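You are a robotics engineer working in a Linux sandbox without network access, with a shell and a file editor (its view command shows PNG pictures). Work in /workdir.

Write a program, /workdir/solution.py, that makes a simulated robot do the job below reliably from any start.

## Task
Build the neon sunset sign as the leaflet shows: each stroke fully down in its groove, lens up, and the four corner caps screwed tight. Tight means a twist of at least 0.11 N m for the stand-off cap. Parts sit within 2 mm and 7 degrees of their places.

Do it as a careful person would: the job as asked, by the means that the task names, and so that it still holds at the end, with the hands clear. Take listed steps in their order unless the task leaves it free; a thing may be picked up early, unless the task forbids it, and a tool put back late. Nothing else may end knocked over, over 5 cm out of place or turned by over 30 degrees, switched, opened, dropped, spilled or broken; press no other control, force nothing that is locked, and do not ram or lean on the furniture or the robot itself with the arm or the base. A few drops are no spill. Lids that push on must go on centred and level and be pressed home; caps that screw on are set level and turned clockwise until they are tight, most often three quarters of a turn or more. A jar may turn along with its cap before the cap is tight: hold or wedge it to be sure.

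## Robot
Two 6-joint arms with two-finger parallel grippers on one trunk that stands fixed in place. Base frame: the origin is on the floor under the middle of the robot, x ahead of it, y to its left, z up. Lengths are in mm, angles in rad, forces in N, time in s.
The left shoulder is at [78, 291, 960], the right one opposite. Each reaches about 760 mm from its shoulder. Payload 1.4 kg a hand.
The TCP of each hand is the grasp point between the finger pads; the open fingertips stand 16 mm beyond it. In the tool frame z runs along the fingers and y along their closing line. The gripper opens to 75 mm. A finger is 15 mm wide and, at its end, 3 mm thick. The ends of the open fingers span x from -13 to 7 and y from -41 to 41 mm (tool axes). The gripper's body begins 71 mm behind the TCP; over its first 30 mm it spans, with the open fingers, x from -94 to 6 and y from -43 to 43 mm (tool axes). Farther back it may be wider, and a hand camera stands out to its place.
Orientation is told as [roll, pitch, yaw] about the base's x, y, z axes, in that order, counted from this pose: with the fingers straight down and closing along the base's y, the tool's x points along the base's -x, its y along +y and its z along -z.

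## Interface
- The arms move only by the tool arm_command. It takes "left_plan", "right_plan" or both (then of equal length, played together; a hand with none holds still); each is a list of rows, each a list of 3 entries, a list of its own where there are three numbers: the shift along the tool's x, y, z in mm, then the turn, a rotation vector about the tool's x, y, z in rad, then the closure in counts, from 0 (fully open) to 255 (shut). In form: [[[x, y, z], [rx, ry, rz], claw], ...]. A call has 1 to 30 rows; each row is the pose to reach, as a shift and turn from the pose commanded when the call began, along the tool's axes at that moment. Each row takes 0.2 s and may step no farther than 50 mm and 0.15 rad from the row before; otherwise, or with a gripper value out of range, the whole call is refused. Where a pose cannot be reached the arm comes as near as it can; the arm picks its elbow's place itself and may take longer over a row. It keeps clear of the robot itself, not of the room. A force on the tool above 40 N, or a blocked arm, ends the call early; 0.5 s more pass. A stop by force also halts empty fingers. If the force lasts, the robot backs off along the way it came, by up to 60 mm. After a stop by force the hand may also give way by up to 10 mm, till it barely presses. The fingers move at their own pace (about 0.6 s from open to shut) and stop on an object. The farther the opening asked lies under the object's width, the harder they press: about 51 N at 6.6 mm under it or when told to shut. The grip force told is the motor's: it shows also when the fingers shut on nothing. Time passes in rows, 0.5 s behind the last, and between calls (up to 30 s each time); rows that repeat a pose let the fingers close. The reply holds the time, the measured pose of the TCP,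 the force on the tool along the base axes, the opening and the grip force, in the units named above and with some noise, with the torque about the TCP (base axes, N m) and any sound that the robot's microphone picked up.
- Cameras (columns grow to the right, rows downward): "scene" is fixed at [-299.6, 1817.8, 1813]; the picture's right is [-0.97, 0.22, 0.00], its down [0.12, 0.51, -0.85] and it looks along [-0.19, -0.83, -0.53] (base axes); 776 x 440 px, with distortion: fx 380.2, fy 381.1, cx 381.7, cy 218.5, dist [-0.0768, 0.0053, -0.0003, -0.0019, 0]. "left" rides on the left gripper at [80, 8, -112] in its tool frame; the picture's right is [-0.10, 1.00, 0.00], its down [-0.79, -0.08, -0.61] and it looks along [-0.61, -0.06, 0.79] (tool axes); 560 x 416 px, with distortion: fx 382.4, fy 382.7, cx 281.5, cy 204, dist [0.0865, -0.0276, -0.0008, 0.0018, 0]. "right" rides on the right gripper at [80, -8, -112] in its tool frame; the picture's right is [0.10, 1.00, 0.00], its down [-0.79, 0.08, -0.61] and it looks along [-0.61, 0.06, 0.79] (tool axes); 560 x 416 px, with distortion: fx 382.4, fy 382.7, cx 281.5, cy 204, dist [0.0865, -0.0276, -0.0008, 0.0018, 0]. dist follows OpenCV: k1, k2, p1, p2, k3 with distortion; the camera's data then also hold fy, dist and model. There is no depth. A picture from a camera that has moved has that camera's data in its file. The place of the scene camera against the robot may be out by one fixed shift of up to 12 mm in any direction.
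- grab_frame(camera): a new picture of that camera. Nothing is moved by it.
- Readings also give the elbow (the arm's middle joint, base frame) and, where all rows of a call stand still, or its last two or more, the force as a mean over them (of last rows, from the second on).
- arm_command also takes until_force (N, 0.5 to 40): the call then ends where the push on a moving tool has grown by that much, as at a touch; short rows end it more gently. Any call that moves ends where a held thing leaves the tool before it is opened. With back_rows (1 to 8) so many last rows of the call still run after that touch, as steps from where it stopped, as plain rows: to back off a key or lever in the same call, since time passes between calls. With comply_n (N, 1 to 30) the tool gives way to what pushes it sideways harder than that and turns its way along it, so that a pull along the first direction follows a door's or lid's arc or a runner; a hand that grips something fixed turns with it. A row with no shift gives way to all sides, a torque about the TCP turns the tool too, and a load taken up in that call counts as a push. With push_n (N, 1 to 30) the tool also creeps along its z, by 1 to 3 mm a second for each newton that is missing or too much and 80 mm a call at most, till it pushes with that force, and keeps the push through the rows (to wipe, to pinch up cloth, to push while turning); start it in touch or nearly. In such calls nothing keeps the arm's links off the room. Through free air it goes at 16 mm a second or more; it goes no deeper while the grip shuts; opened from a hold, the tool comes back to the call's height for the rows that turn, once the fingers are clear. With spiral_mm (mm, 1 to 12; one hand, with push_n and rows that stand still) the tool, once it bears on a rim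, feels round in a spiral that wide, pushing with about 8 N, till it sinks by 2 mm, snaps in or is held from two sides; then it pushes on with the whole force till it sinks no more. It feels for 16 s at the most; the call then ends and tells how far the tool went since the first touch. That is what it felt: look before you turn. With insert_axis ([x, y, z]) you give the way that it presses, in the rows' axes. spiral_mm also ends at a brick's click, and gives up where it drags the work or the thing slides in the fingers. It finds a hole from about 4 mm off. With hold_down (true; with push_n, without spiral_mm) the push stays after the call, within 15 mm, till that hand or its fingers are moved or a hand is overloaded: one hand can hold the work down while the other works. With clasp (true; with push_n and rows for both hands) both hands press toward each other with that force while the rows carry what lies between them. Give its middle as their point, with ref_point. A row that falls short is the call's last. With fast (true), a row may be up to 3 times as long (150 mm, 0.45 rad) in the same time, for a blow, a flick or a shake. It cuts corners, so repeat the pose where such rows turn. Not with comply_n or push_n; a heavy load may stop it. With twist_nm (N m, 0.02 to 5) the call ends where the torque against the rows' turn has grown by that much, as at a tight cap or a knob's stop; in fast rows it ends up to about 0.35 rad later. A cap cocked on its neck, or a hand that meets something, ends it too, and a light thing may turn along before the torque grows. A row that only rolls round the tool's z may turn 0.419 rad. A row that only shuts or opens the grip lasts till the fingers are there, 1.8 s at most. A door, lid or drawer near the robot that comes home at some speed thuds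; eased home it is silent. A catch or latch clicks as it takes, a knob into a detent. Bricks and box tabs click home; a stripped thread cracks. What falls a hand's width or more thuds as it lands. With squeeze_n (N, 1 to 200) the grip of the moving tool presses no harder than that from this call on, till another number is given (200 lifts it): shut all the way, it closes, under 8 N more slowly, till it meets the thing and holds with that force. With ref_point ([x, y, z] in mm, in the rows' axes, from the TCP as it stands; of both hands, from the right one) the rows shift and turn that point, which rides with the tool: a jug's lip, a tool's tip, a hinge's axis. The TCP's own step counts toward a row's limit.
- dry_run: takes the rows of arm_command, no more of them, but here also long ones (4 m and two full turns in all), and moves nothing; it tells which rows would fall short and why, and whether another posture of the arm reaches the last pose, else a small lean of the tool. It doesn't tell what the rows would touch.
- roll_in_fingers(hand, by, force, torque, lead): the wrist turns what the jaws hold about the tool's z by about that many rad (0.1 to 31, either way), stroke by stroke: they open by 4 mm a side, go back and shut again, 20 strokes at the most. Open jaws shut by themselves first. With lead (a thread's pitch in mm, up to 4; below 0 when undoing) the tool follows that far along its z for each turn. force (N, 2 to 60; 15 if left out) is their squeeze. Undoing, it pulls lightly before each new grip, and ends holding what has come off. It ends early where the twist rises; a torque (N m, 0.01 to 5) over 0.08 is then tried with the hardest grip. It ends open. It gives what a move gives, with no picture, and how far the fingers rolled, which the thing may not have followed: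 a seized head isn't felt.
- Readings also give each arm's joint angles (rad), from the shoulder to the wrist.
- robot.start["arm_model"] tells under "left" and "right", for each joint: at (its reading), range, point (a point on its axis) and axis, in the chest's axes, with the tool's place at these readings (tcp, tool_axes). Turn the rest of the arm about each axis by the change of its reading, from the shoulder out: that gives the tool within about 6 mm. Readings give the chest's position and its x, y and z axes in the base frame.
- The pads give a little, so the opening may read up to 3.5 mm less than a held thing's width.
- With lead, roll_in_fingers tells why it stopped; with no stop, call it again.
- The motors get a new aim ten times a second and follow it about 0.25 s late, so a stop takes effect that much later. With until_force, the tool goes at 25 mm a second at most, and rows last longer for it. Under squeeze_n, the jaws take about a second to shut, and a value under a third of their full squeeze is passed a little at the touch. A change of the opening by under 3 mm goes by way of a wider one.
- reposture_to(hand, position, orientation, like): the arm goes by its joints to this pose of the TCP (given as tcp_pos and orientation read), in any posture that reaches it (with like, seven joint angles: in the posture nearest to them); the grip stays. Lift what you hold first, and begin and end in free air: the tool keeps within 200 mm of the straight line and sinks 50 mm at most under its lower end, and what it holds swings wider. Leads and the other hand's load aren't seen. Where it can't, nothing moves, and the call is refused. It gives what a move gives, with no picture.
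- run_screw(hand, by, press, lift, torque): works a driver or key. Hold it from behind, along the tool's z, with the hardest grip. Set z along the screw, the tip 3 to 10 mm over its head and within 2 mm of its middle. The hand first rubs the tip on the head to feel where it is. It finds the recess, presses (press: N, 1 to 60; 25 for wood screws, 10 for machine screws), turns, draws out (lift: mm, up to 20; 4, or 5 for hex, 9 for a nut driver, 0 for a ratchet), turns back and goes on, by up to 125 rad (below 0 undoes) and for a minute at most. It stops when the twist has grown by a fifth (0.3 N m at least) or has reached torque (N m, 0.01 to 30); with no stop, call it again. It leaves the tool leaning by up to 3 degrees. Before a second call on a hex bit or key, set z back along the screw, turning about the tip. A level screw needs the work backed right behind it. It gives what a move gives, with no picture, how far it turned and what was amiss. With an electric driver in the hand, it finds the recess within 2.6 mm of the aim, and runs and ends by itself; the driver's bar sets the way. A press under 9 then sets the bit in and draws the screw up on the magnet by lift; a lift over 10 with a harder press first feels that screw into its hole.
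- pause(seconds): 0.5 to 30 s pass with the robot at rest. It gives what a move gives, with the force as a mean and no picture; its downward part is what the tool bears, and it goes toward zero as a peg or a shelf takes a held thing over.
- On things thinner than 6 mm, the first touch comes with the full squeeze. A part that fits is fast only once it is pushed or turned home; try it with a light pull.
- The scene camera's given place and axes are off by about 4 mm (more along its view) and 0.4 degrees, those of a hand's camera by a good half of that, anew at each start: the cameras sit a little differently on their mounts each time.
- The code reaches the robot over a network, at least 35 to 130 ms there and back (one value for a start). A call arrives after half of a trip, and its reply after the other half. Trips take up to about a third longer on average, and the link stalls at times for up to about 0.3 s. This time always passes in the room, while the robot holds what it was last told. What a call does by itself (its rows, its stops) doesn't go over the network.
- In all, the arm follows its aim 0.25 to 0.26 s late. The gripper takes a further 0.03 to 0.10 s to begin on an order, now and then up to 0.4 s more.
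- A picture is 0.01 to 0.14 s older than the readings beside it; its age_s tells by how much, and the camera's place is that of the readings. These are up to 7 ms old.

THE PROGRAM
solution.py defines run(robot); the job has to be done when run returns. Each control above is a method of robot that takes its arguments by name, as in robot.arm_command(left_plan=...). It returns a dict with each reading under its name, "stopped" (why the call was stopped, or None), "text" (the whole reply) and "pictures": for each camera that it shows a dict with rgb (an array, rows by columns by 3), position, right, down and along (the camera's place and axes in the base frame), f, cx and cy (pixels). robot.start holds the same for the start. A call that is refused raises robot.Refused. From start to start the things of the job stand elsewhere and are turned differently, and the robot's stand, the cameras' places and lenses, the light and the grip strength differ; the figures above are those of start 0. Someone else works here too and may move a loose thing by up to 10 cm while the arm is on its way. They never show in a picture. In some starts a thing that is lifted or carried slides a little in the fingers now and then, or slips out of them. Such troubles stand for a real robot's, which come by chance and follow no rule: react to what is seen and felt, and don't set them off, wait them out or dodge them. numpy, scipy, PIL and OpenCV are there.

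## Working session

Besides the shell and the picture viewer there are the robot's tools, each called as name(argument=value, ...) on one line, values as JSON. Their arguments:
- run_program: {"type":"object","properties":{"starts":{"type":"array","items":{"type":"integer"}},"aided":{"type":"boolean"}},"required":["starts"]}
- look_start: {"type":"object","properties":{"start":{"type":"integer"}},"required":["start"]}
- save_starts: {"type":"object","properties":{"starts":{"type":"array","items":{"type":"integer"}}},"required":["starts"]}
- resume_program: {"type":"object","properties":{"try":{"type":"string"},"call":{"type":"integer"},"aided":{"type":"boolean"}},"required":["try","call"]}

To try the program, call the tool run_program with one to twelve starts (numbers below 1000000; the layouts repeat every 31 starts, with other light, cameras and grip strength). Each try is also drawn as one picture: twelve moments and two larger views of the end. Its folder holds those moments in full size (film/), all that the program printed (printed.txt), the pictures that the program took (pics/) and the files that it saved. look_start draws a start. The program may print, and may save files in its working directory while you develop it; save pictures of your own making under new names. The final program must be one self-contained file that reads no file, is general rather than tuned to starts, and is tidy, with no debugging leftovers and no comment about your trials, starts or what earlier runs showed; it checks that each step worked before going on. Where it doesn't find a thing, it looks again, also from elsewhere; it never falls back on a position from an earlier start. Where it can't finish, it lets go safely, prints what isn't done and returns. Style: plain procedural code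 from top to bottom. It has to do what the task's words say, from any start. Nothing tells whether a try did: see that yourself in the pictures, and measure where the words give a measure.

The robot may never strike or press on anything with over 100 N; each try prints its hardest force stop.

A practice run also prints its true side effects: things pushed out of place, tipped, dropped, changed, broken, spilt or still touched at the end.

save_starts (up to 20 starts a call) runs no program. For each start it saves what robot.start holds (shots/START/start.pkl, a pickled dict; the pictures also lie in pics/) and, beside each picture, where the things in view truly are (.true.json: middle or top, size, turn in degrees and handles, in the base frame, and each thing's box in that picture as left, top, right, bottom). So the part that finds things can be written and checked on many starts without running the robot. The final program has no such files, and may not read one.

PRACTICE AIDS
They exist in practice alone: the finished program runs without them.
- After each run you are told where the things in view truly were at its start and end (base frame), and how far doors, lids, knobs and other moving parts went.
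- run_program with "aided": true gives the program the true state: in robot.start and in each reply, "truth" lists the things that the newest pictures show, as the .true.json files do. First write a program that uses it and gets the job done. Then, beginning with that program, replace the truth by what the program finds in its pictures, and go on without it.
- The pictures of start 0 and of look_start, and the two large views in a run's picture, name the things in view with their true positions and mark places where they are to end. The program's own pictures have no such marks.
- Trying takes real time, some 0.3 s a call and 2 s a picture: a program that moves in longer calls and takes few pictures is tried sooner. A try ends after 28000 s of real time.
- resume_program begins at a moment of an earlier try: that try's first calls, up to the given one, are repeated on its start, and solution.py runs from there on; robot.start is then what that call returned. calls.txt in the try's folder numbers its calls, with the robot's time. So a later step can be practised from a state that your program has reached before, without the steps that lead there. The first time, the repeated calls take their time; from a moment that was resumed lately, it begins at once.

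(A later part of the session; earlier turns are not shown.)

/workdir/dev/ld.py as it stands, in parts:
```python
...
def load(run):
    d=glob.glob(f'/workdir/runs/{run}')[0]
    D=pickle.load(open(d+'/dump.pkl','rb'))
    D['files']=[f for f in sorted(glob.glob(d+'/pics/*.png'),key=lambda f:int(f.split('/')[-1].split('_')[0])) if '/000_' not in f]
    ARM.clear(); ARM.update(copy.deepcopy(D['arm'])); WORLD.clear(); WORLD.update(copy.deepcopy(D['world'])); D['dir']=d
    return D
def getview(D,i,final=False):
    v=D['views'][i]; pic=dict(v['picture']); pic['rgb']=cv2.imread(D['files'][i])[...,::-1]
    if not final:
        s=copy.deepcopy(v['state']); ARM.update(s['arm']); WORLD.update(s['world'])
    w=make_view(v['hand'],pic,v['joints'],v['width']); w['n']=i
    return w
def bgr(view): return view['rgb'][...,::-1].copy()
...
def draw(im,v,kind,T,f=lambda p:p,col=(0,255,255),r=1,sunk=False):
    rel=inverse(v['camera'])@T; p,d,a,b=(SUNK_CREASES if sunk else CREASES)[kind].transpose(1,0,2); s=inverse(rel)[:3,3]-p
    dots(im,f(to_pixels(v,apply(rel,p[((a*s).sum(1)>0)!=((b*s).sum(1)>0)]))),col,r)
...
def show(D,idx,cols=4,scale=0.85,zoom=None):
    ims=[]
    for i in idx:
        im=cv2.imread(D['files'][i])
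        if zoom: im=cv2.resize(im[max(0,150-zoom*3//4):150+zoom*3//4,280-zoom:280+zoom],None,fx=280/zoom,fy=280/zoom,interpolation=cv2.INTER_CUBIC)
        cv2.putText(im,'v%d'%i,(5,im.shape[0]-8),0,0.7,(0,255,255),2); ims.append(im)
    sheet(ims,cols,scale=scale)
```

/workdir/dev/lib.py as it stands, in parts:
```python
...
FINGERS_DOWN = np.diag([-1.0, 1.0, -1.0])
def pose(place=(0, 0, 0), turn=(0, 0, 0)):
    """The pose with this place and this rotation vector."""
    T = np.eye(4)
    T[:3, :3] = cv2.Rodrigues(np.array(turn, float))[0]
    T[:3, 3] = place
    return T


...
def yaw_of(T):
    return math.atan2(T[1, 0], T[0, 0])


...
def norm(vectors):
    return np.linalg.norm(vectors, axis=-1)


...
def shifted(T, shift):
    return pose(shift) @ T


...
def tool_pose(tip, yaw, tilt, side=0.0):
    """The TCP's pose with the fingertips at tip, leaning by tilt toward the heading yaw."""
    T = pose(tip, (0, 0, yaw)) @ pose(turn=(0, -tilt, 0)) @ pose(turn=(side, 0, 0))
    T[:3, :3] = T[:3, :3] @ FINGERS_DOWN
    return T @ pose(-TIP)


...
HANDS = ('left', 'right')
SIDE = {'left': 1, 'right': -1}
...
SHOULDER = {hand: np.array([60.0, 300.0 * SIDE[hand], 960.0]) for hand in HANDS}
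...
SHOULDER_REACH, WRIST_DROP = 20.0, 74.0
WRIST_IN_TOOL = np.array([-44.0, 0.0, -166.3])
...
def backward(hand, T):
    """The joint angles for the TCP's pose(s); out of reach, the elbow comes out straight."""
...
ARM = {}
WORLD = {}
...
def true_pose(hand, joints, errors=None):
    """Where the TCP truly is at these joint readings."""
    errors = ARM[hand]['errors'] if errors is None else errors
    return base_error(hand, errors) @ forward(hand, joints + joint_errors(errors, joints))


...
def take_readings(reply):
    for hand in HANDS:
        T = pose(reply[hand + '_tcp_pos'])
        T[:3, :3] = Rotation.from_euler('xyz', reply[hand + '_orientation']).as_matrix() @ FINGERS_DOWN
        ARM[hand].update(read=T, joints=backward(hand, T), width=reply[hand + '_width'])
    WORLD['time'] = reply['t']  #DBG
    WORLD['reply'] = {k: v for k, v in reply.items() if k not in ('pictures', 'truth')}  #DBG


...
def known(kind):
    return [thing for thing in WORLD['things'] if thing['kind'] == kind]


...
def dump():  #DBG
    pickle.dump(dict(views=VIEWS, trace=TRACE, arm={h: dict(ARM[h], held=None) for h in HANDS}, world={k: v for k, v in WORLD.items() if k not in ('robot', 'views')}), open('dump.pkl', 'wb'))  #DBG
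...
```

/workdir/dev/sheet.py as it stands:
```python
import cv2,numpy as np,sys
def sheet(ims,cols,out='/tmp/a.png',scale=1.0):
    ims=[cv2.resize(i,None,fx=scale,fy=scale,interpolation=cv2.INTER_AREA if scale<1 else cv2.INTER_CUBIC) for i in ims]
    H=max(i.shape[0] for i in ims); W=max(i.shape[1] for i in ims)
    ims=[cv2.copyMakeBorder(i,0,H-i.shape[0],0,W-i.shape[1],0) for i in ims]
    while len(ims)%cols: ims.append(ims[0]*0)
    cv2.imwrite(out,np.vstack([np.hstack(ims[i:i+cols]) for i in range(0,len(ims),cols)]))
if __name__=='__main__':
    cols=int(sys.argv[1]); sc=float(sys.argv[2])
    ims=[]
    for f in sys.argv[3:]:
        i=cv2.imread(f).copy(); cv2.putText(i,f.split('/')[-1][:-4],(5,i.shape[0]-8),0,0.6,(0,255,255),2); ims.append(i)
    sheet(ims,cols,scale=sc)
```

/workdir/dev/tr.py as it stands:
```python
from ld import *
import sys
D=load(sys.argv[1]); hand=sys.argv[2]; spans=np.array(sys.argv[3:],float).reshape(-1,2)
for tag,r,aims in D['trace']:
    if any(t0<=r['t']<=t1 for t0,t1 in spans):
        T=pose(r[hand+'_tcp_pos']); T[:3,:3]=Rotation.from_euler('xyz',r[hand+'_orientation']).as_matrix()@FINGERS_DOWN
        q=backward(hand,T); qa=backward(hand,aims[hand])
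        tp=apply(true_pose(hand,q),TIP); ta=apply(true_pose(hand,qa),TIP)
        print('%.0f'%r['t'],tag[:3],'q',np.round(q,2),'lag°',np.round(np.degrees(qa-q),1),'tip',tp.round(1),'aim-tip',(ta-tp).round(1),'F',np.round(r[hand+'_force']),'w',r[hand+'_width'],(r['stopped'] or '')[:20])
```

```bash
cd /workdir/dev; cat > t2.py <<'E'
from ld import *
def span(hand,T):
    s, axes = SIDE[hand], T[..., :3, :3] @ FINGERS_DOWN
    wrist = T[..., :3, 3] + T[..., :3, :3] @ WRIST_IN_TOOL - SHOULDER[hand]
    heading = np.arctan2(wrist[..., 1], wrist[..., 0])
    cos, sin = np.cos(heading)[..., None], np.sin(heading)[..., None]
    ahead = cos * axes[..., 0, :] + sin * axes[..., 1, :]
    pitch = np.arctan2(ahead[..., 2], axes[..., 2, 2])
    out = np.hypot(wrist[..., 0], wrist[..., 1]) - SHOULDER_REACH + WRIST_DROP * np.sin(pitch)
    up = wrist[..., 2] + WRIST_DROP * np.cos(pitch)
    return np.hypot(out, up)
R=[]
for run in sorted(glob.glob('/workdir/runs/02[789]_*')):
    try: D=pickle.load(open(run+'/dump.pkl','rb'))
    except: continue
    ARM.update(D['arm']); d={}
    for h in HANDS:
        T0=tool_pose((290,300*SIDE[h],970),0,0); d[h]=(true_pose(h,backward(h,T0))-T0)[:3,3]
    prev=None
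    for tag,r,aims in D['trace']:
        for h in HANDS:
            if prev is not None and not np.allclose(prev[h],aims[h]) and tag=='drive':
                qa=backward(h,aims[h]); Ta=true_pose(h,qa); qp=backward(h,prev[h])
                if qa[2]<1.2:
                    T=pose(r[h+'_tcp_pos']); T[:3,:3]=Rotation.from_euler('xyz',r[h+'_orientation']).as_matrix()@FINGERS_DOWN
                    R.append((qa[2],span(h,shifted(Ta,-d[h])),'force' in (r['stopped'] or ''),norm(T[:3,3]-aims[h][:3,3]),norm(r[h+'_force']),qp[2],span(h,shifted(true_pose(h,qp),-d[h])),int(run.split('start')[1]),r['t']))
        prev=aims
R=np.array(R,float); print(len(R))
E=(0.3,0.45,0.55,0.65,0.8,1.0,1.2); S=(400,480,495,502,508,512,516,520,550)
for lo,hi in zip(S,S[1:]):
    print(lo,end='\t')
    for a,b in zip(E,E[1:]):
        s=(R[:,0]>=a)&(R[:,0]<b)&(R[:,1]>=lo)&(R[:,1]<hi)
        print('%3d/%-2d F%-3.0f'%(s.sum(),R[s,2].sum(),np.percentile(R[s,4],80)) if s.any() else '     -     ',end=' ')
    print()
print(R[R[:,2]>0][:,[0,1,5,6,7,8]].round(2))
E
python3 t2.py
```

```text
5164
400	     -           -           -       83/0  F8   361/0  F5   2227/0  F6   
480	  1/0  F6    53/0  F7   102/0  F8   131/0  F6   554/0  F7   710/0  F6   
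495	 22/1  F9    19/0  F6    36/0  F7   141/0  F3   207/0  F6   118/0  F6   
502	 14/0  F4    54/0  F10   60/0  F8    26/0  F3    61/0  F7        -      
508	  6/0  F7     1/0  F8     3/0  F3    12/0  F3    11/0  F4        -      
512	     -        1/0  F2    16/0  F6    26/0  F8    13/2  F8        -      
516	     -        7/0  F4     9/0  F6    17/0  F3     2/0  F9        -      
520	 13/5  F13   18/4  F10   16/2  F10    6/2  F8        -           -      
[[  0.38 497.85   0.79 481.16  43.   968.6 ]
 [  0.57 526.62   0.47 530.79  32.   725.4 ]
 [  0.67 522.82   0.57 526.6   32.   747.2 ]
 [  0.41 532.37   0.56 526.89  32.   764.  ]
 [  0.58 526.06   0.5  529.65  32.   785.9 ]
 [  0.68 522.1    0.44 530.9   32.   792.5 ]
 [  0.41 537.46   0.54 532.55  33.   613.7 ]
 [  0.82 515.68   0.47 534.43  33.   619.1 ]
 [  0.41 537.58   0.56 531.6   33.   638.9 ]
 [  0.46 534.81   0.41 537.58  33.   642.6 ]
 [  0.84 514.5    0.58 530.9   33.   644.6 ]
 [  0.55 531.53   0.84 514.5   33.   647.9 ]
 [  0.41 537.52   0.57 531.17  33.   663.4 ]
 [  0.47 534.34   0.41 537.52  33.   667.9 ]
 [  0.41 537.53   0.57 531.08  33.   682.5 ]
 [  0.49 533.76   0.41 537.53  33.   686.4 ]]
```

```bash
cd /workdir/dev; grep -n "GROOVE 7" -A46 ../runs/029_start43/log.txt | grep -v "TEXT\|calm" | cut -c1-190; grep -n "GROOVE 0" -A70 ../runs/029_start57/log.txt | grep -v "TEXT\|calm" | cut -c1-190
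```

```text
445:[955 c578 v139] GROOVE 7 mainsail
446-[955 c578 v139] PLAN mainsail ('left', 11.6, [780.0, 214.0, 740.0], 'tilt', 50, 'skew', 3, [436.0, 376.0])
447-[966 c582 v140]   refit mainsail [-1.16, -3.11, -0.16] -0.29 106 0.63 0.69
448-[966 c582 v140]   settle [-2.56, -4.89, -28.73] [-0.13, 0.04, -0.58] [-1.0, -2.0, -4.0]
449-[969 c584 v140]   settle [0.62, -0.91, -0.06] [-0.0, 0.14, -0.05] [-1.0, -3.0, -4.0]
450-[969 c585 v141]   refit mainsail [-0.64, -0.68, -0.03] 0.14 63 0.41 0.94
451-[969 c585 v141]   settle [-0.05, -1.67, -15.16] [-0.1, 0.06, 0.09] [-1.0, -3.0, -4.0]
453-[974 c588 v141]   settle [-0.25, 0.05, 0.42] [-0.14, 0.07, 0.27] [-1.0, -3.0, -3.0]
454-[975 c589 v141] closed 0.0 33.5 level 739.81 miss [-1.2, 0.82, -0.84]
455-[979 c592 v141] PLAN mainsail ('left', 13.2, [778.0, 210.0, 740.0], 'tilt', 46, 'skew', 3, [436.0, 376.0])
456-[983 c595 v142]   refit mainsail [14.31, -3.96, -0.32] -2.97 35 0.21 1.26
457-[983 c595 v142]   take_in mainsail []
458-[983 c595 v142] SEARCH mainsail [777.96, 209.84, 739.81]
459-[988 c598 v143]   take_in mainsail []
460-[995 c601 v144]   take_in mainsail []
461-[1000 c604 v145]   locate (723, 0.98, [488.5, 64.0, 770.4], -91.9, 0.1) [([478.0, 57.0], -93.0)]
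462-[1002 c606 v146]   take_in mainsail [('mainsail', [825.0, 224.0, 740.0], 0.66), ('fallen cap', [492.0, 170.0, 770.0], 0.37), ('fallen cap', [492.0, 170.0, 770.0], 0.37), ('fallen cap', [
463-[1002 c606 v146] PLAN mainsail None
464-[1006 c608 v147]   locate (732, 0.98, [488.4, 63.7, 770.4], -92.0, 0.1) [([478.0, 57.0], -93.0)]
465-[1006 c608 v147] ARRANGE [488.39, 63.72] -92.0 [488.39, 63.72] -92.0
466-[1006 c608 v147] FAILED 7
467-[1006 c608 v147] GROOVE 8 jib
468-[1009 c610 v148]   locate (736, 0.98, [488.2, 63.7, 770.3], -92.0, 0.1) [([478.0, 57.0], -93.0)]
469-[1009 c610 v148] ARRANGE [488.16, 63.7] -92.0 [488.16, 63.7] -92.0
470-[1009 c610 v148] PLAN jib ('right', 1.8, [460.0, -248.0, 740.0], 'tilt', 22, 'skew', 0, '')
471-[1018 c613 v149]   refit jib [-1.93, -2.91, -0.23] 0.75 89 0.89 0.48
472-[1018 c613 v149]   settle [-4.49, -2.68, -28.79] [0.1, 0.24, 0.99] [-2.0, 0.0, -4.0]
473-[1020 c614 v149]   settle [0.13, 0.19, 1.05] [0.21, -0.15, -0.02] [-2.0, 1.0, -2.0]
474-[1020 c615 v150]   refit jib [0.61, -1.84, -0.37] 0.04 83 0.9 0.41
475-[1020 c615 v150]   settle [0.72, -1.66, -14.3] [0.26, -0.15, 0.02] [-2.0, 1.0, -2.0]
476-[1022 c616 v150]   settle [1.18, -1.25, -0.03] [0.01, 0.07, 0.01] [-1.0, -1.0, -2.0]
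477-[1023 c617 v150] closed 6.9 53.8 level 739.4 miss [0.86, -1.46, -0.07]
478-[1023 c618 v151]   grip ([-0.2, 0.0, -0.0], 0.86, 0.57) ([-0.3, 0.0, 0.0], 0.86, 0.54)
479-[1023 c618 v151]   shown 0.95 None 
480-[1023 c618 v151] WAY 8 0 -1 9 14 0.54
481-[1026 c620 v152]   grip ([-0.3, 0.1, -0.0], 0.77, 0.66) ([-0.4, 0.1, -0.1], 0.83, 0.64)
482-[1026 c620 v152]   shown 0.93 0.95 
483-[1026 c620 v152]   board [2.44, 2.15, -0.44] [0.12, 0.11, 0.1] 345 0.75
484-[1026 c620 v152]   joints [0.54, 0.74, 1.59, 0.36, 1.24, -0.93]
485-[1028 c621 v152]   I near [-1.64, -1.36, 2.62] [13.66, 8.96, -0.06]
486-[1030 c622 v152]   I tap [-3.56, -1.44, -2.94] [13.63, 9.09, 0.16]
487-[1032 c623 v152]   I along [0.88, 1.23, -2.67] [14.47, 8.96, -0.19]
488-[1036 c624 v152]   I level [3.86, -0.04, -3.53] [-0.14, -0.42, -0.27]
489-[1039 c625 v152]   I final [0.62, -2.54, -3.22] [-0.56, -0.42, 0.19]
490-[1050 c631 v153]   board [-1.67, -0.07, 0.18] [-0.15, 0.03, 0.14] 264 0.92
491-[1050 c631 v153]   offset 8 0.39 (70, 0.83) ('neon jib', [512.0, -4.0, 774.0], -93.0, 0, [766.0, 781.0])
117:[365 c214 v60] GROOVE 0 sun
118-[365 c214 v60] PLAN sun None
119-[365 c214 v60] AWAY ray [612.47, 250.4] [460.0, 232.0]
120-[377 c218 v61]   refit ray [4.81, -2.89, -0.35] -0.45 45 0.9 0.39
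121-[377 c218 v61]   settle [4.18, -3.45, -29.12] [0.1, 0.18, -0.41] [-1.0, -1.0, -4.0]
122-[380 c220 v61]   settle [0.51, -0.68, -0.19] [0.1, 0.07, -0.18] [-0.0, -1.0, -4.0]
123-[380 c221 v62]   refit ray [0.38, -0.16, -0.38] 0.48 41 0.82 0.5
124-[380 c221 v62]   settle [0.89, -0.84, -15.56] [0.07, 0.07, 0.3] [-0.0, -1.0, -4.0]
125-[383 c223 v62]   settle [0.43, 0.22, -0.16] [0.07, 0.07, 0.41] [0.0, -1.0, -4.0]
126-[384 c224 v62] closed 6.9 50.1 level 739.27 miss [-0.5, 0.47, 1.13]
127-[384 c225 v63]   grip ([-0.0, -0.0, 0.0], 1.0, 0.35) ([0.0, -0.0, 0.0], 1.0, 0.28)
128-[384 c225 v63]   shown 0.99 None 
129-[388 c227 v64]   grip ([-0.0, 0.1, 0.0], 0.95, 0.36) ([-0.0, 0.1, 0.0], 0.95, 0.33)
130-[388 c227 v64]   shown 1.0 0.99 
131-[390 c228 v64] DOWN ray [-1.07, 0.2, 0.29]
132-[394 c231 v64] PLAN sun None
133-[394 c231 v64] PLAN jib ('right', 5.7, [591.0, -284.0, 740.0], 'tilt', 35, 'skew', 0, [364.0, 232.0])
134-[406 c235 v65]   refit jib [0.04, 2.55, -0.46] -1.07 65 0.84 0.61
135-[406 c235 v65]   settle [-0.97, 2.99, -29.39] [-0.31, 0.33, -1.1] [-1.0, 1.0, -4.0]
136-[409 c237 v65]   settle [0.75, -0.35, -0.36] [0.28, 0.06, -0.27] [-0.0, 0.0, -4.0]
137-[409 c238 v66]   refit jib [-0.26, -0.05, -0.07] 0.1 85 0.88 0.57
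138-[409 c238 v66]   settle [0.5, -0.39, -15.42] [0.22, -0.03, -0.16] [-0.0, 0.0, -4.0]
139-[412 c240 v66]   settle [-1.15, 0.29, -0.2] [0.13, -0.21, 0.32] [-2.0, 0.0, -5.0]
140-[413 c241 v66] closed 6.7 50.1 level 739.47 miss [-1.01, 0.28, 0.36]
141-[413 c242 v67]   grip ([-0.2, 0.2, -0.0], 0.68, 0.71) ([-0.5, 0.2, 0.1], 0.76, 0.67)
142-[413 c242 v67]   shown 0.98 None 
144-[421 c246 v68]   grip ([-0.3, 0.1, -0.0], 0.65, 0.72) ([-0.6, 0.1, 0.1], 0.67, 0.67)
145-[421 c246 v68]   shown 0.73 0.98 
146-[423 c247 v68] DOWN jib [-0.12, -0.72, -1.11]
147-[428 c250 v68] PLAN jib ('left', 4.0, [364.0, 231.0, 740.0], 'tilt', 50, 'skew', 0, '')
148-[437 c253 v69]   refit jib [2.94, -1.22, 0.95] -0.48 78 0.77 0.52
149-[437 c253 v69]   settle [1.84, -0.62, -26.11] [0.27, -0.26, -0.41] [-1.0, 1.0, -2.0]
150-[439 c254 v69]   settle [1.1, -0.04, 0.27] [0.07, -0.08, -0.44] [-0.0, 1.0, -2.0]
151-[439 c255 v70]   refit jib [-0.88, -0.36, 0.01] -0.27 70 0.71 0.59
152-[439 c255 v70]   settle [0.15, -0.37, -14.73] [0.07, -0.12, -0.71] [-0.0, 1.0, -2.0]
153-[441 c256 v70]   settle [-0.72, -0.06, 0.35] [-0.04, 0.11, -0.08] [-1.0, 1.0, -1.0]
154-[442 c257 v70] closed 6.7 50.0 level 740.96 miss [-0.42, -1.11, 0.77]
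155-[442 c258 v71]   grip ([0.0, 0.2, -0.0], 0.6, 0.77) ([0.2, 0.2, -0.1], 0.6, 0.77)
156-[442 c258 v71]   shown 0.6 None 
157-[442 c258 v71] RAKE sun [794.04, 228.55] [759.13, 216.8, 743.0] 0.0
159-[450 c262 v72]   grip ([0.2, 0.1, 0.0], 0.6, 0.73) ([0.5, 0.0, 0.0], 0.72, 0.58)
160-[450 c262 v72]   shown 0.92 0.6 
161-[450 c262 v72]   refit sun [8.78, 1.57, -1.72] 0.48 78 0.72 0.64
162-[450 c262 v72]   settle [6.44, 2.33, -29.95] [0.03, 0.53, -0.19] [-2.0, 1.0, -4.0]
165-[456 c266 v72]   settle [-3.88, 0.72, 4.12] [-0.02, 1.16, -0.08] [-6.0, 1.0, 0.0]
167-[460 c269 v72]   settle [4.77, -0.74, 3.13] [0.01, -1.3, 0.27] [-2.0, 1.0, 3.0]
169-[463 c272 v72]   settle [-0.96, -0.3, -9.6] [-0.11, 0.13, 0.09] [-2.0, 0.0, -7.0]
170-[466 c274 v72]   settle [2.53, 0.06, 4.56] [-0.13, -0.27, 0.23] [-0.0, 0.0, -2.0]
175-[482 c287 v75]   grip ([-0.0, 0.0, -0.0], 0.75, 0.57) ([0.2, 0.0, 0.0], 0.84, 0.4)
176-[482 c287 v75]   shown 0.91 0.6 
177-[484 c288 v75] DOWN jib [6.03, 0.37, -0.58]
178-[488 c291 v75] SEARCH sun [747.08, 235.54, 738.28]
179-[493 c294 v76]   take_in sun [('sun', [772.0, 239.0, 740.0], 0.82)]
180-[493 c294 v76] PLAN sun ('left', 6.3, [772.0, 239.0, 740.0], 'tilt', 50, 'skew', 0, [388.0, 232.0])
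182-[499 c298 v77]   refit sun [12.39, 1.78, -0.59] 0.67 85 0.81 0.57
183-[499 c298 v77] PLAN sun ('left', 8.7, [784.0, 241.0, 739.0], 'tilt', 50, 'skew', 2, [388.0, 256.0])
185-[505 c302 v78]   refit sun [0.41, -0.59, -0.45] -0.1 96 0.84 0.53
186-[505 c302 v78]   settle [-0.68, -0.05, -28.37] [-0.01, 0.58, -0.52] [-1.0, 1.0, -3.0]
187-[508 c304 v78]   settle [0.82, 0.35, 0.32] [-0.04, -0.33, 0.07] [-0.0, 1.0, -3.0]
```

```bash
cd /workdir/dev; grep -n "GROOVE 0" -A110 ../runs/029_start57/log.txt | tail -40 | grep -v "TEXT\|calm\|settle" | cut -c1-170; cat > t.py <<'E'
from ld import *
D=load('029_start43'); ims=[]
for i in (140,141,142):
    v=getview(D,i); im=bgr(v)
    th=[t for t in WORLD['things'] if t['kind']=='mainsail'][0]
    draw(im,v,'mainsail',th['pose']); ims.append(im)
D=load('029_start57')
for i in (72,73,74,78,79,80):
    v=getview(D,i); im=bgr(v)
    th=[t for t in WORLD['things'] if t['kind']=='sun'][0]
    draw(im,v,'sun',th['pose']); ims.append(im)
sheet(ims,3,scale=0.8)
E
python3 t.py
```

```text
188-[508 c305 v79]   refit sun [2.07, 0.13, -1.49] -0.17 83 0.75 0.6
196-[519 c314 v79] closed 0.0 38.5 level 737.46 miss [-0.9, 0.07, -3.33]
197-[523 c317 v79] PLAN sun ('left', 12.3, [786.0, 241.0, 737.0], 'tilt', 50, 'skew', 2, [388.0, 256.0])
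199-[528 c321 v80]   refit sun [13.44, -3.62, 1.1] -0.98 82 0.74 0.57
200-[528 c321 v80] PLAN sun None
201-[528 c321 v80] PLAN jib ('left', 4.4, [562.0, 232.0, 740.0], 'tilt', 50, 'skew', 0, '')
203-[534 c322 v80] STOPPED stopped in row 15 (left hand): the arm was blocked (hand on something outside); the commanded pose is now the measured one
206-[538 c326 v81]   take_in jib []
207-[538 c326 v81] SEARCH jib [562.03, 232.37, 740.0]
208-[545 c331 v82]   take_in jib []
209-[550 c334 v83]   take_in jib []
210-[560 c338 v84]   take_in jib []
211-[569 c341 v85]   take_in jib []
212-[579 c345 v86]   locate (596, 0.98, [439.1, -13.4, 769.9], -91.8, 0.1) [([426.0, 1.0], -89.0)]
213-[586 c348 v87]   take_in jib [('jib', [547.0, 225.0, 740.0], 0.3)]
214-[589 c350 v88]   take_in jib [('jib', [550.0, 227.0, 740.0], 0.36)]
215-[591 c352 v89]   take_in jib [('jib', [547.0, 225.0, 740.0], 0.52)]
216-[591 c352 v89] PLAN jib ('left', 5.3, [547.0, 225.0, 740.0], 'tilt', 8, 'skew', 0, [556.0, 256.0])
217-[596 c355 v90]   refit jib [-2.14, 3.57, 0.0] 1.43 25 0.25 1.16
218-[596 c355 v90]   take_in jib []
219-[596 c355 v90] SEARCH jib [546.92, 225.38, 740.0]
220-[600 c358 v91]   take_in jib []
221-[603 c360 v92]   take_in jib [('jib', [550.0, 226.0, 740.0], 0.3)]
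222-[614 c364 v93]   take_in jib []
223-[623 c367 v94]   take_in jib []
224-[633 c371 v95]   locate (602, 0.98, [438.8, -13.1, 770.1], -91.6, 0.0) [([426.0, 1.0], -89.0)]
225-[640 c374 v96]   take_in jib [('jib', [547.0, 225.0, 740.0], 0.27)]
226-[642 c376 v97]   take_in jib [('jib', [549.0, 226.0, 740.0], 0.41)]
227-[644 c378 v98]   take_in jib [('jib', [551.0, 226.0, 740.0], 0.39)]
```

View /tmp/a.png

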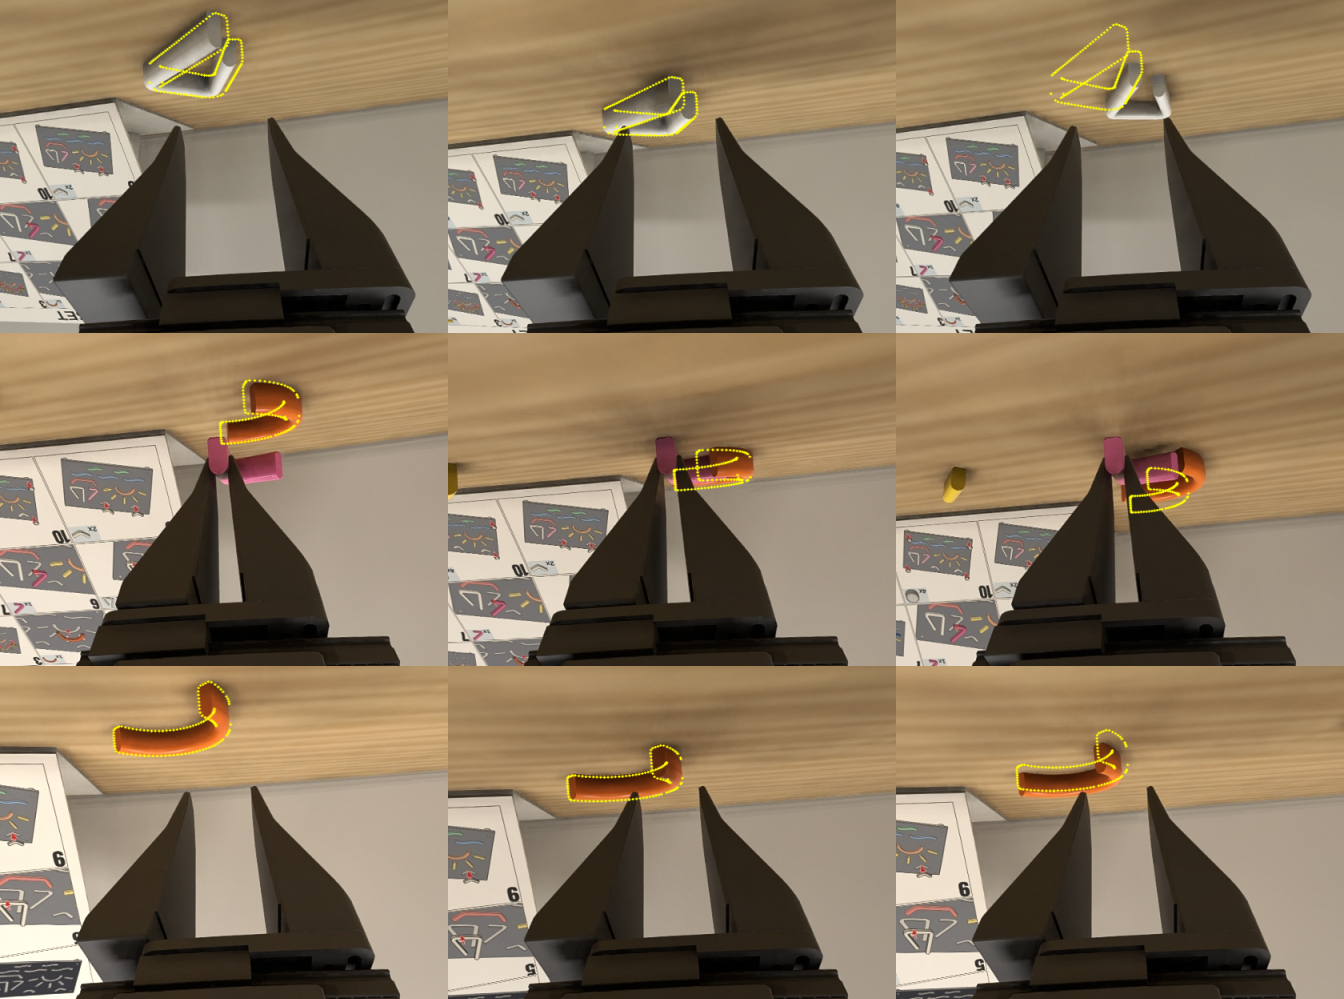

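```bash
cd /workdir/dev; python3 tr.py 029_start57 left 520 540 | cut -c1-210; grep -n "322\b" ../runs/029_start57/calls.txt | head -3 | cut -c1-1500; cat > t.py <<'E'
from ld import *
D=load('029_start57'); v=getview(D,80)
j=known('jib')[0]; print(j['pose'][:3,3],math.degrees(yaw_of(j['pose'])))
print([(t['kind'],t['pose'][:2,3].round()) for t in WORLD['things'] if t['pose'][1,3]>100])
show(D,[75,76,81,87],cols=4,scale=0.6)
E
python3 t.py
```

```text
521 dri q [0.04 1.46 0.52 0.4  1.68 0.12] lag° [-0.2  0.3 -0.2  0.2 -0.1 -0. ] tip [754.7 260.1 746. ] aim-tip [-0.6  1.7 -2.2] F [ 6.  0. -1.] w 0.0 
522 dri q [0.03 1.49 0.47 0.42 1.69 0.12] lag° [-0.  -1.   2.3 -1.2 -0.1  0. ] tip [755.8 261.8 745. ] aim-tip [-1.7 -0.  -1.2] F [ 4. -0. -0.] w 37.9 
523 dri q [0.03 1.43 0.43 0.53 1.68 0.12] lag° [ 0.  -1.2  2.1 -1.4  0.   0. ] tip [755.1 262.  783. ] aim-tip [ 0.7 -0.2  3. ] F [ 8.  1. -1.] w 37.9 
526 dri q [0.03 1.42 0.47 0.53 1.68 0.12] lag° [ 0.  -0.6  0.1 -1.5  0.1  0.1] tip [750.2 262.4 776.4] aim-tip [ 6.8 -0.7 10.5] F [ 4.  0. -1.] w 28.9 
534 dri q [-0.15  0.76  1.66  0.46  0.74 -1.02] lag° [ 0.6  2.1 -3.5  0.4  2.  -0.3] tip [538.8 242.4 793.3] aim-tip [14.5  2.1 -3.9] F [-2. -1. -0.] w 19.1 stopped in row 15 (l
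538 dri q [-0.15  0.71  1.61  0.52  0.74 -1.02] lag° [-0.   0.   1.4  0.1 -0.1  0. ] tip [547.4 243.1 822.8] aim-tip [-8.6 -0.7 -6.8] F [ 2. -0. -2.] w 19.1 
539 anc q [-0.15  0.71  1.64  0.52  0.74 -1.02] lag° [-0.1 -0.  -0.   0.4  0.  -0.1] tip [539.9 241.3 816.3] aim-tip [-1.1  1.1 -0.3] F [-2. -1.  1.] w 19.1 
322:322 534.2 s arm_command
1322:1322 2460.8 s grab_frame
1791:1791 3322.6 s pause
[562.02620126 232.37068078 740.        ] 59.43677512743502
[('ray', array([573., 346.])), ('ray', array([704., 103.])), ('short wave', array([343., 342.])), ('cap', array([506., 352.])), ('long wave', array([436., 409.])), ('long wave', array([616., 455.])), ('mainsail', array([712., 430.])), ('cap', array([411., 496.])), ('cap', array([460., 304.])), ('gull', array([507., 423.])), ('ray', array([459., 232.])), ('jib', array([562., 232.])), ('sun', array([786., 241.]))]
```

View /tmp/a.png

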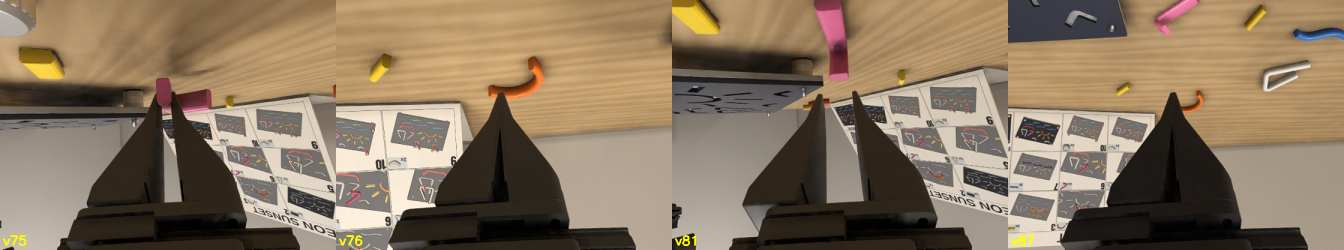

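```bash
cd /workdir/dev; cat > t.py <<'E'
from ld import *
D=load('029_start57')
for i in range(74,92):
    v=D['views'][i]; print(i,v['hand'],[(t['centre'],t.get('yaw'),t.get('tilt'),t.get('foot_top_z')) for t in v['truth'] or [] if 'jib' in t['name']])
E
python3 t.py; sed -n 280,325p ../runs/029_start57/calls.txt | tr '\n' ';'; python3 tr.py 029_start57 left 478 500 | cut -c1-170; ls ../runs/029_start57
```

```text
74 left [([671.0, 257.0, 758.0], 110.0, 14, [742.0, 775.0])]
75 left [([525.0, 250.0, 763.0], 64.0, 1, [754.0, 771.0])]
76 left [([539.0, 252.0, 748.0], 62.0, 0, [740.0, 755.0])]
77 left [([539.0, 252.0, 748.0], 62.0, 0, [740.0, 755.0])]
78 left [([539.0, 252.0, 748.0], 62.0, 0, [740.0, 755.0])]
79 left [([539.0, 252.0, 748.0], 62.0, 0, [740.0, 755.0])]
80 left [([539.0, 252.0, 748.0], 62.0, 0, [740.0, 755.0])]
81 left [([527.0, 246.0, 747.0], 120.0, 90, [711.0, 782.0])]
82 left [([527.0, 246.0, 747.0], 120.0, 90, [711.0, 782.0])]
83 left [([527.0, 246.0, 747.0], 120.0, 90, [711.0, 782.0])]
84 right [([527.0, 246.0, 747.0], 120.0, 90, [711.0, 782.0])]
85 left [([527.0, 246.0, 747.0], 120.0, 90, [711.0, 782.0])]
86 right [([527.0, 246.0, 747.0], 120.0, 90, [711.0, 782.0])]
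87 left [([527.0, 246.0, 747.0], 120.0, 90, [711.0, 782.0])]
88 left [([527.0, 246.0, 747.0], 120.0, 90, [711.0, 782.0])]
89 left [([527.0, 246.0, 747.0], 120.0, 90, [711.0, 782.0])]
90 left [([527.0, 246.0, 747.0], 120.0, 90, [711.0, 782.0])]
91 left [([527.0, 246.0, 747.0], 120.0, 90, [711.0, 782.0])]
280 472.1 s arm_command;281 473.7 s arm_command;282 477.1 s arm_command;283 478.1 s pause;284 479.4 s pause;285 480.5 s pause;286 481.8 s pause;287 481.9 s grab_frame;288 483.5 s arm_command;289 485.4 s arm_command;290 486.4 s arm_command;291 488.0 s arm_command;292 492.0 s arm_command;293 493.0 s pause;294 493.1 s grab_frame;295 496.8 s arm_command;296 497.9 s pause;297 499.2 s pause;298 499.3 s grab_frame;299 502.2 s arm_command;300 503.3 s pause;301 504.6 s pause;302 504.7 s grab_frame;303 506.7 s arm_command;304 507.7 s pause;305 507.8 s grab_frame;306 509.8 s arm_command;307 510.8 s pause;308 512.0 s arm_command;309 513.1 s arm_command;310 514.2 s pause;311 515.4 s arm_command;312 516.5 s arm_command;313 517.7 s arm_command;314 518.6 s arm_command;315 520.6 s arm_command;316 521.6 s arm_command;317 523.1 s arm_command;318 526.1 s arm_command;319 527.1 s pause;320 528.5 s pause;321 528.5 s grab_frame;322 534.2 s arm_command;323 535.2 s pause;324 536.6 s pause;325 537.6 s pause;484 dri q [-0.14  0.88  1.64  0.31  0.77 -1.02] lag° [ 0.2  1.5  0.  -0.6  1.3 -0.4] tip [553.6 243.4 748. ] aim-tip [ -2.9   2.1 -13.8] F [-4.  1.  5.] w 6.7 
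485 dri q [-0.14  0.88  1.64  0.31  0.77 -1.02] lag° [ 0.1  0.3 -0.1  0.4  0.4 -0. ] tip [553.7 243.8 748.6] aim-tip [-2.4  0.3 -3.5] F [ 2.  0. -0.] w 6.7 
486 dri q [-0.14  0.88  1.64  0.32  0.77 -1.02] lag° [ 0.1  0.1  0.3 -0.6  0.3  0.1] tip [551.9 244.  747.3] aim-tip [-0.6  0.1 -2.2] F [-1. -1.  0.] w 26.7 
488 dri q [-0.14  0.79  1.62  0.43  0.77 -1.02] lag° [-0.  -0.4 -0.2  0.2 -0.  -0.1] tip [550.3 243.6 784.1] aim-tip [1.7 0.4 4.1] F [ 2.  1. -2.] w 26.7 
492 dri q [0.06 1.12 0.72 0.86 1.57 0.03] lag° [0.3 0.5 0.1 0.3 0.7 0.2] tip [659.6 236.7 825. ] aim-tip [-3.1 -0.5 -6.1] F [ 6. -0.  1.] w 0.0 
497 dri q [0.04 1.37 0.5  0.48 1.71 0.14] lag° [-0.2 -0.1  2.3 -0.5  0.2  0.2] tip [760.6 260.8 804.1] aim-tip [ -6.8   3.1 -14.7] F [1. 0. 1.] w 18.8 
calls.txt
dump.pkl
film
film.png
log.txt
pics
printed.txt
solution.py
```

```bash
cd /workdir/dev; sed -n '162,171p;185,196p' ../runs/029_start57/log.txt | cut -c1-150; python3 tr.py 029_start57 left 445 475 500 520 | cut -c1-170
```

```text
[450 c262 v72]   settle [6.44, 2.33, -29.95] [0.03, 0.53, -0.19] [-2.0, 1.0, -4.0]
[453 c264 v72]   calm [7.16, -0.55, 5.93] 0.44
[455 c265 v72]   calm [10.91, -1.04, 16.19] 0.46
[456 c266 v72]   settle [-3.88, 0.72, 4.12] [-0.02, 1.16, -0.08] [-6.0, 1.0, 0.0]
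[458 c268 v72]   calm [1.97, 0.12, -0.5] 0.48
[460 c269 v72]   settle [4.77, -0.74, 3.13] [0.01, -1.3, 0.27] [-2.0, 1.0, 3.0]
[462 c271 v72]   calm [6.35, 0.92, 11.81] 0.45
[463 c272 v72]   settle [-0.96, -0.3, -9.6] [-0.11, 0.13, 0.09] [-2.0, 0.0, -7.0]
[466 c274 v72]   settle [2.53, 0.06, 4.56] [-0.13, -0.27, 0.23] [-0.0, 0.0, -2.0]
[470 c277 v73]   calm [-12.69, 2.09, -11.15] 0.7
[505 c302 v78]   refit sun [0.41, -0.59, -0.45] -0.1 96 0.84 0.53
[505 c302 v78]   settle [-0.68, -0.05, -28.37] [-0.01, 0.58, -0.52] [-1.0, 1.0, -3.0]
[508 c304 v78]   settle [0.82, 0.35, 0.32] [-0.04, -0.33, 0.07] [-0.0, 1.0, -3.0]
[508 c305 v79]   refit sun [2.07, 0.13, -1.49] -0.17 83 0.75 0.6
[508 c305 v79]   settle [2.94, 0.59, -16.22] [-0.14, -0.36, -0.09] [-0.0, 1.0, -3.0]
[511 c307 v79]   settle [-0.15, 0.24, -2.02] [0.04, 0.06, 0.05] [-1.0, 1.0, -5.0]
[512 c308 v79]   settle [1.04, 0.08, 5.09] [0.03, -0.34, 0.12] [0.0, 1.0, 0.0]
[514 c310 v79]   settle [0.19, -0.39, 1.61] [0.02, -0.34, 0.12] [-0.0, 1.0, 2.0]
[515 c311 v79]   settle [0.56, -0.71, -3.07] [0.09, -0.22, 0.1] [0.0, 0.0, -1.0]
[516 c312 v79]   settle [1.51, -0.25, 1.48] [0.02, -0.34, 0.12] [1.0, 1.0, 0.0]
[518 c313 v79]   settle [0.19, -0.47, -1.64] [0.07, -0.1, 0.21] [-0.0, 0.0, -1.0]
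[519 c314 v79] closed 0.0 38.5 level 737.46 miss [-0.9, 0.07, -3.33]
448 dri q [ 0.05  1.33  0.67  0.37  1.44 -0.08] lag° [-0.1  0.1  0.4  0.  -0.2 -0.2] tip [747.1 217.2 778.9] aim-tip [-1.8  0.5 -3.3] F [ 6. -1. -0.] w 6.7 
452 dri q [ 0.04  1.51  0.47  0.46  1.44 -0.09] lag° [-0.2 -1.7  0.6 -2.1 -0.3 -0.2] tip [740.1 220.2 723.8] aim-tip [11.9 -0.2 21.9] F [ 0.  1. -1.] w 6.7 
457 dri q [ 0.04  1.47  0.49  0.44  1.43 -0.09] lag° [-0.1 -0.  -0.5  0.5 -0.1 -0. ] tip [747.4 220.  747.5] aim-tip [0.4 0.7 2.4] F [-7.  0.  2.] w 6.7 
461 dri q [ 0.05  1.48  0.45  0.46  1.44 -0.09] lag° [-0.2 -0.9  1.4 -1.8 -0.2 -0. ] tip [749.  218.7 748. ] aim-tip [3.7 1.3 5.1] F [ 8.  0. -3.] w 6.7 
465 dri q [ 0.04  1.47  0.51  0.4   1.43 -0.09] lag° [-0.   0.7 -1.   0.5  0.   0.3] tip [751.6 219.3 745.5] aim-tip [-0.1  0.4 -2. ] F [-7.  0.  1.] w 6.7 
469 dri q [ 0.04  1.28  0.69  0.61  1.45 -0.12] lag° [-0.2  0.4  0.4  2.6  0.6  0.1] tip [703.5 231.3 772.6] aim-tip [-12.9   5.8 -11.8] F [-10.   0.   1.] w 6.7 
472 dri q [ 0.04  1.36  0.56  0.74  1.45 -0.12] lag° [-0.2 -1.5  1.5 -1.8  0.6 -0.1] tip [690.  233.3 751.1] aim-tip [6.2 3.2 9.7] F [-5.  0.  0.] w 6.7 
474 dri q [ 0.04  1.37  0.43  0.9   1.45 -0.12] lag° [-0.  -2.3  2.2 -2.3  0.1  0.1] tip [682.3 233.3 774.3] aim-tip [ 7.7 -0.  14.7] F [ 6. -1. -2.] w 6.7 
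502 dri q [0.04 1.36 0.57 0.45 1.7  0.12] lag° [-0.1  0.9 -1.7  1.3 -0.4 -0.2] tip [754.6 261.7 790.1] aim-tip [-0.1  0.3 -1.3] F [-11.   0.   1.] w 28.9 
507 dri q [0.04 1.42 0.53 0.43 1.69 0.12] lag° [-0.2  0.4 -0.3  0.1 -0.4 -0.3] tip [754.1 261.1 763. ] aim-tip [-0.4  0.8 -2.5] F [-0. -0.  0.] w 28.9 
510 dri q [0.03 1.47 0.49 0.41 1.68 0.12] lag° [-0.2  1.  -1.2  0.6 -0.3 -0.2] tip [757.2 261.3 749.3] aim-tip [-0.8  1.2 -5. ] F [-1. -0.  1.] w 28.9 
512 dri q [0.03 1.5  0.46 0.42 1.68 0.12] lag° [-0.1 -0.1  0.1 -0.2 -0.3 -0.2] tip [756.  261.6 741.8] aim-tip [0.5 0.9 0.5] F [ 3. -1. -1.] w 28.9 
513 dri q [0.03 1.5  0.44 0.44 1.68 0.12] lag° [-0.1 -1.1  1.9 -0.9 -0.3 -0.2] tip [756.8 262.  745.4] aim-tip [-0.4  0.6  2. ] F [ 5.  0. -1.] w 28.9 
515 dri q [0.03 1.48 0.47 0.43 1.68 0.12] lag° [-0.1  0.1  0.  -0.1 -0.2 -0.2] tip [756.4 262.4 749.9] aim-tip [ 0.   0.2 -1. ] F [-8. -1.  2.] w 28.9 
516 dri q [0.03 1.48 0.48 0.42 1.68 0.12] lag° [-0.1  0.4 -0.8  0.3 -0.3 -0.2] tip [755.5 261.9 745.4] aim-tip [0.9 0.6 0.5] F [-1.  0. -0.] w 28.9 
518 dri q [0.03 1.48 0.47 0.42 1.68 0.12] lag° [-0.1  0.1 -0.1  0.1 -0.2 -0.1] tip [756.8 262.2 748.5] aim-tip [-0.4  0.4 -1.2] F [-1. -1.  0.] w 28.9 
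519 dri q [0.03 1.46 0.51 0.39 1.68 0.12] lag° [-0.1  1.1 -2.1  1.8 -0.3 -0.3] tip [757.9 261.6 750.2] aim-tip [-1.5  0.9 -2.9] F [-7.  1.  1.] w 0.0 
```

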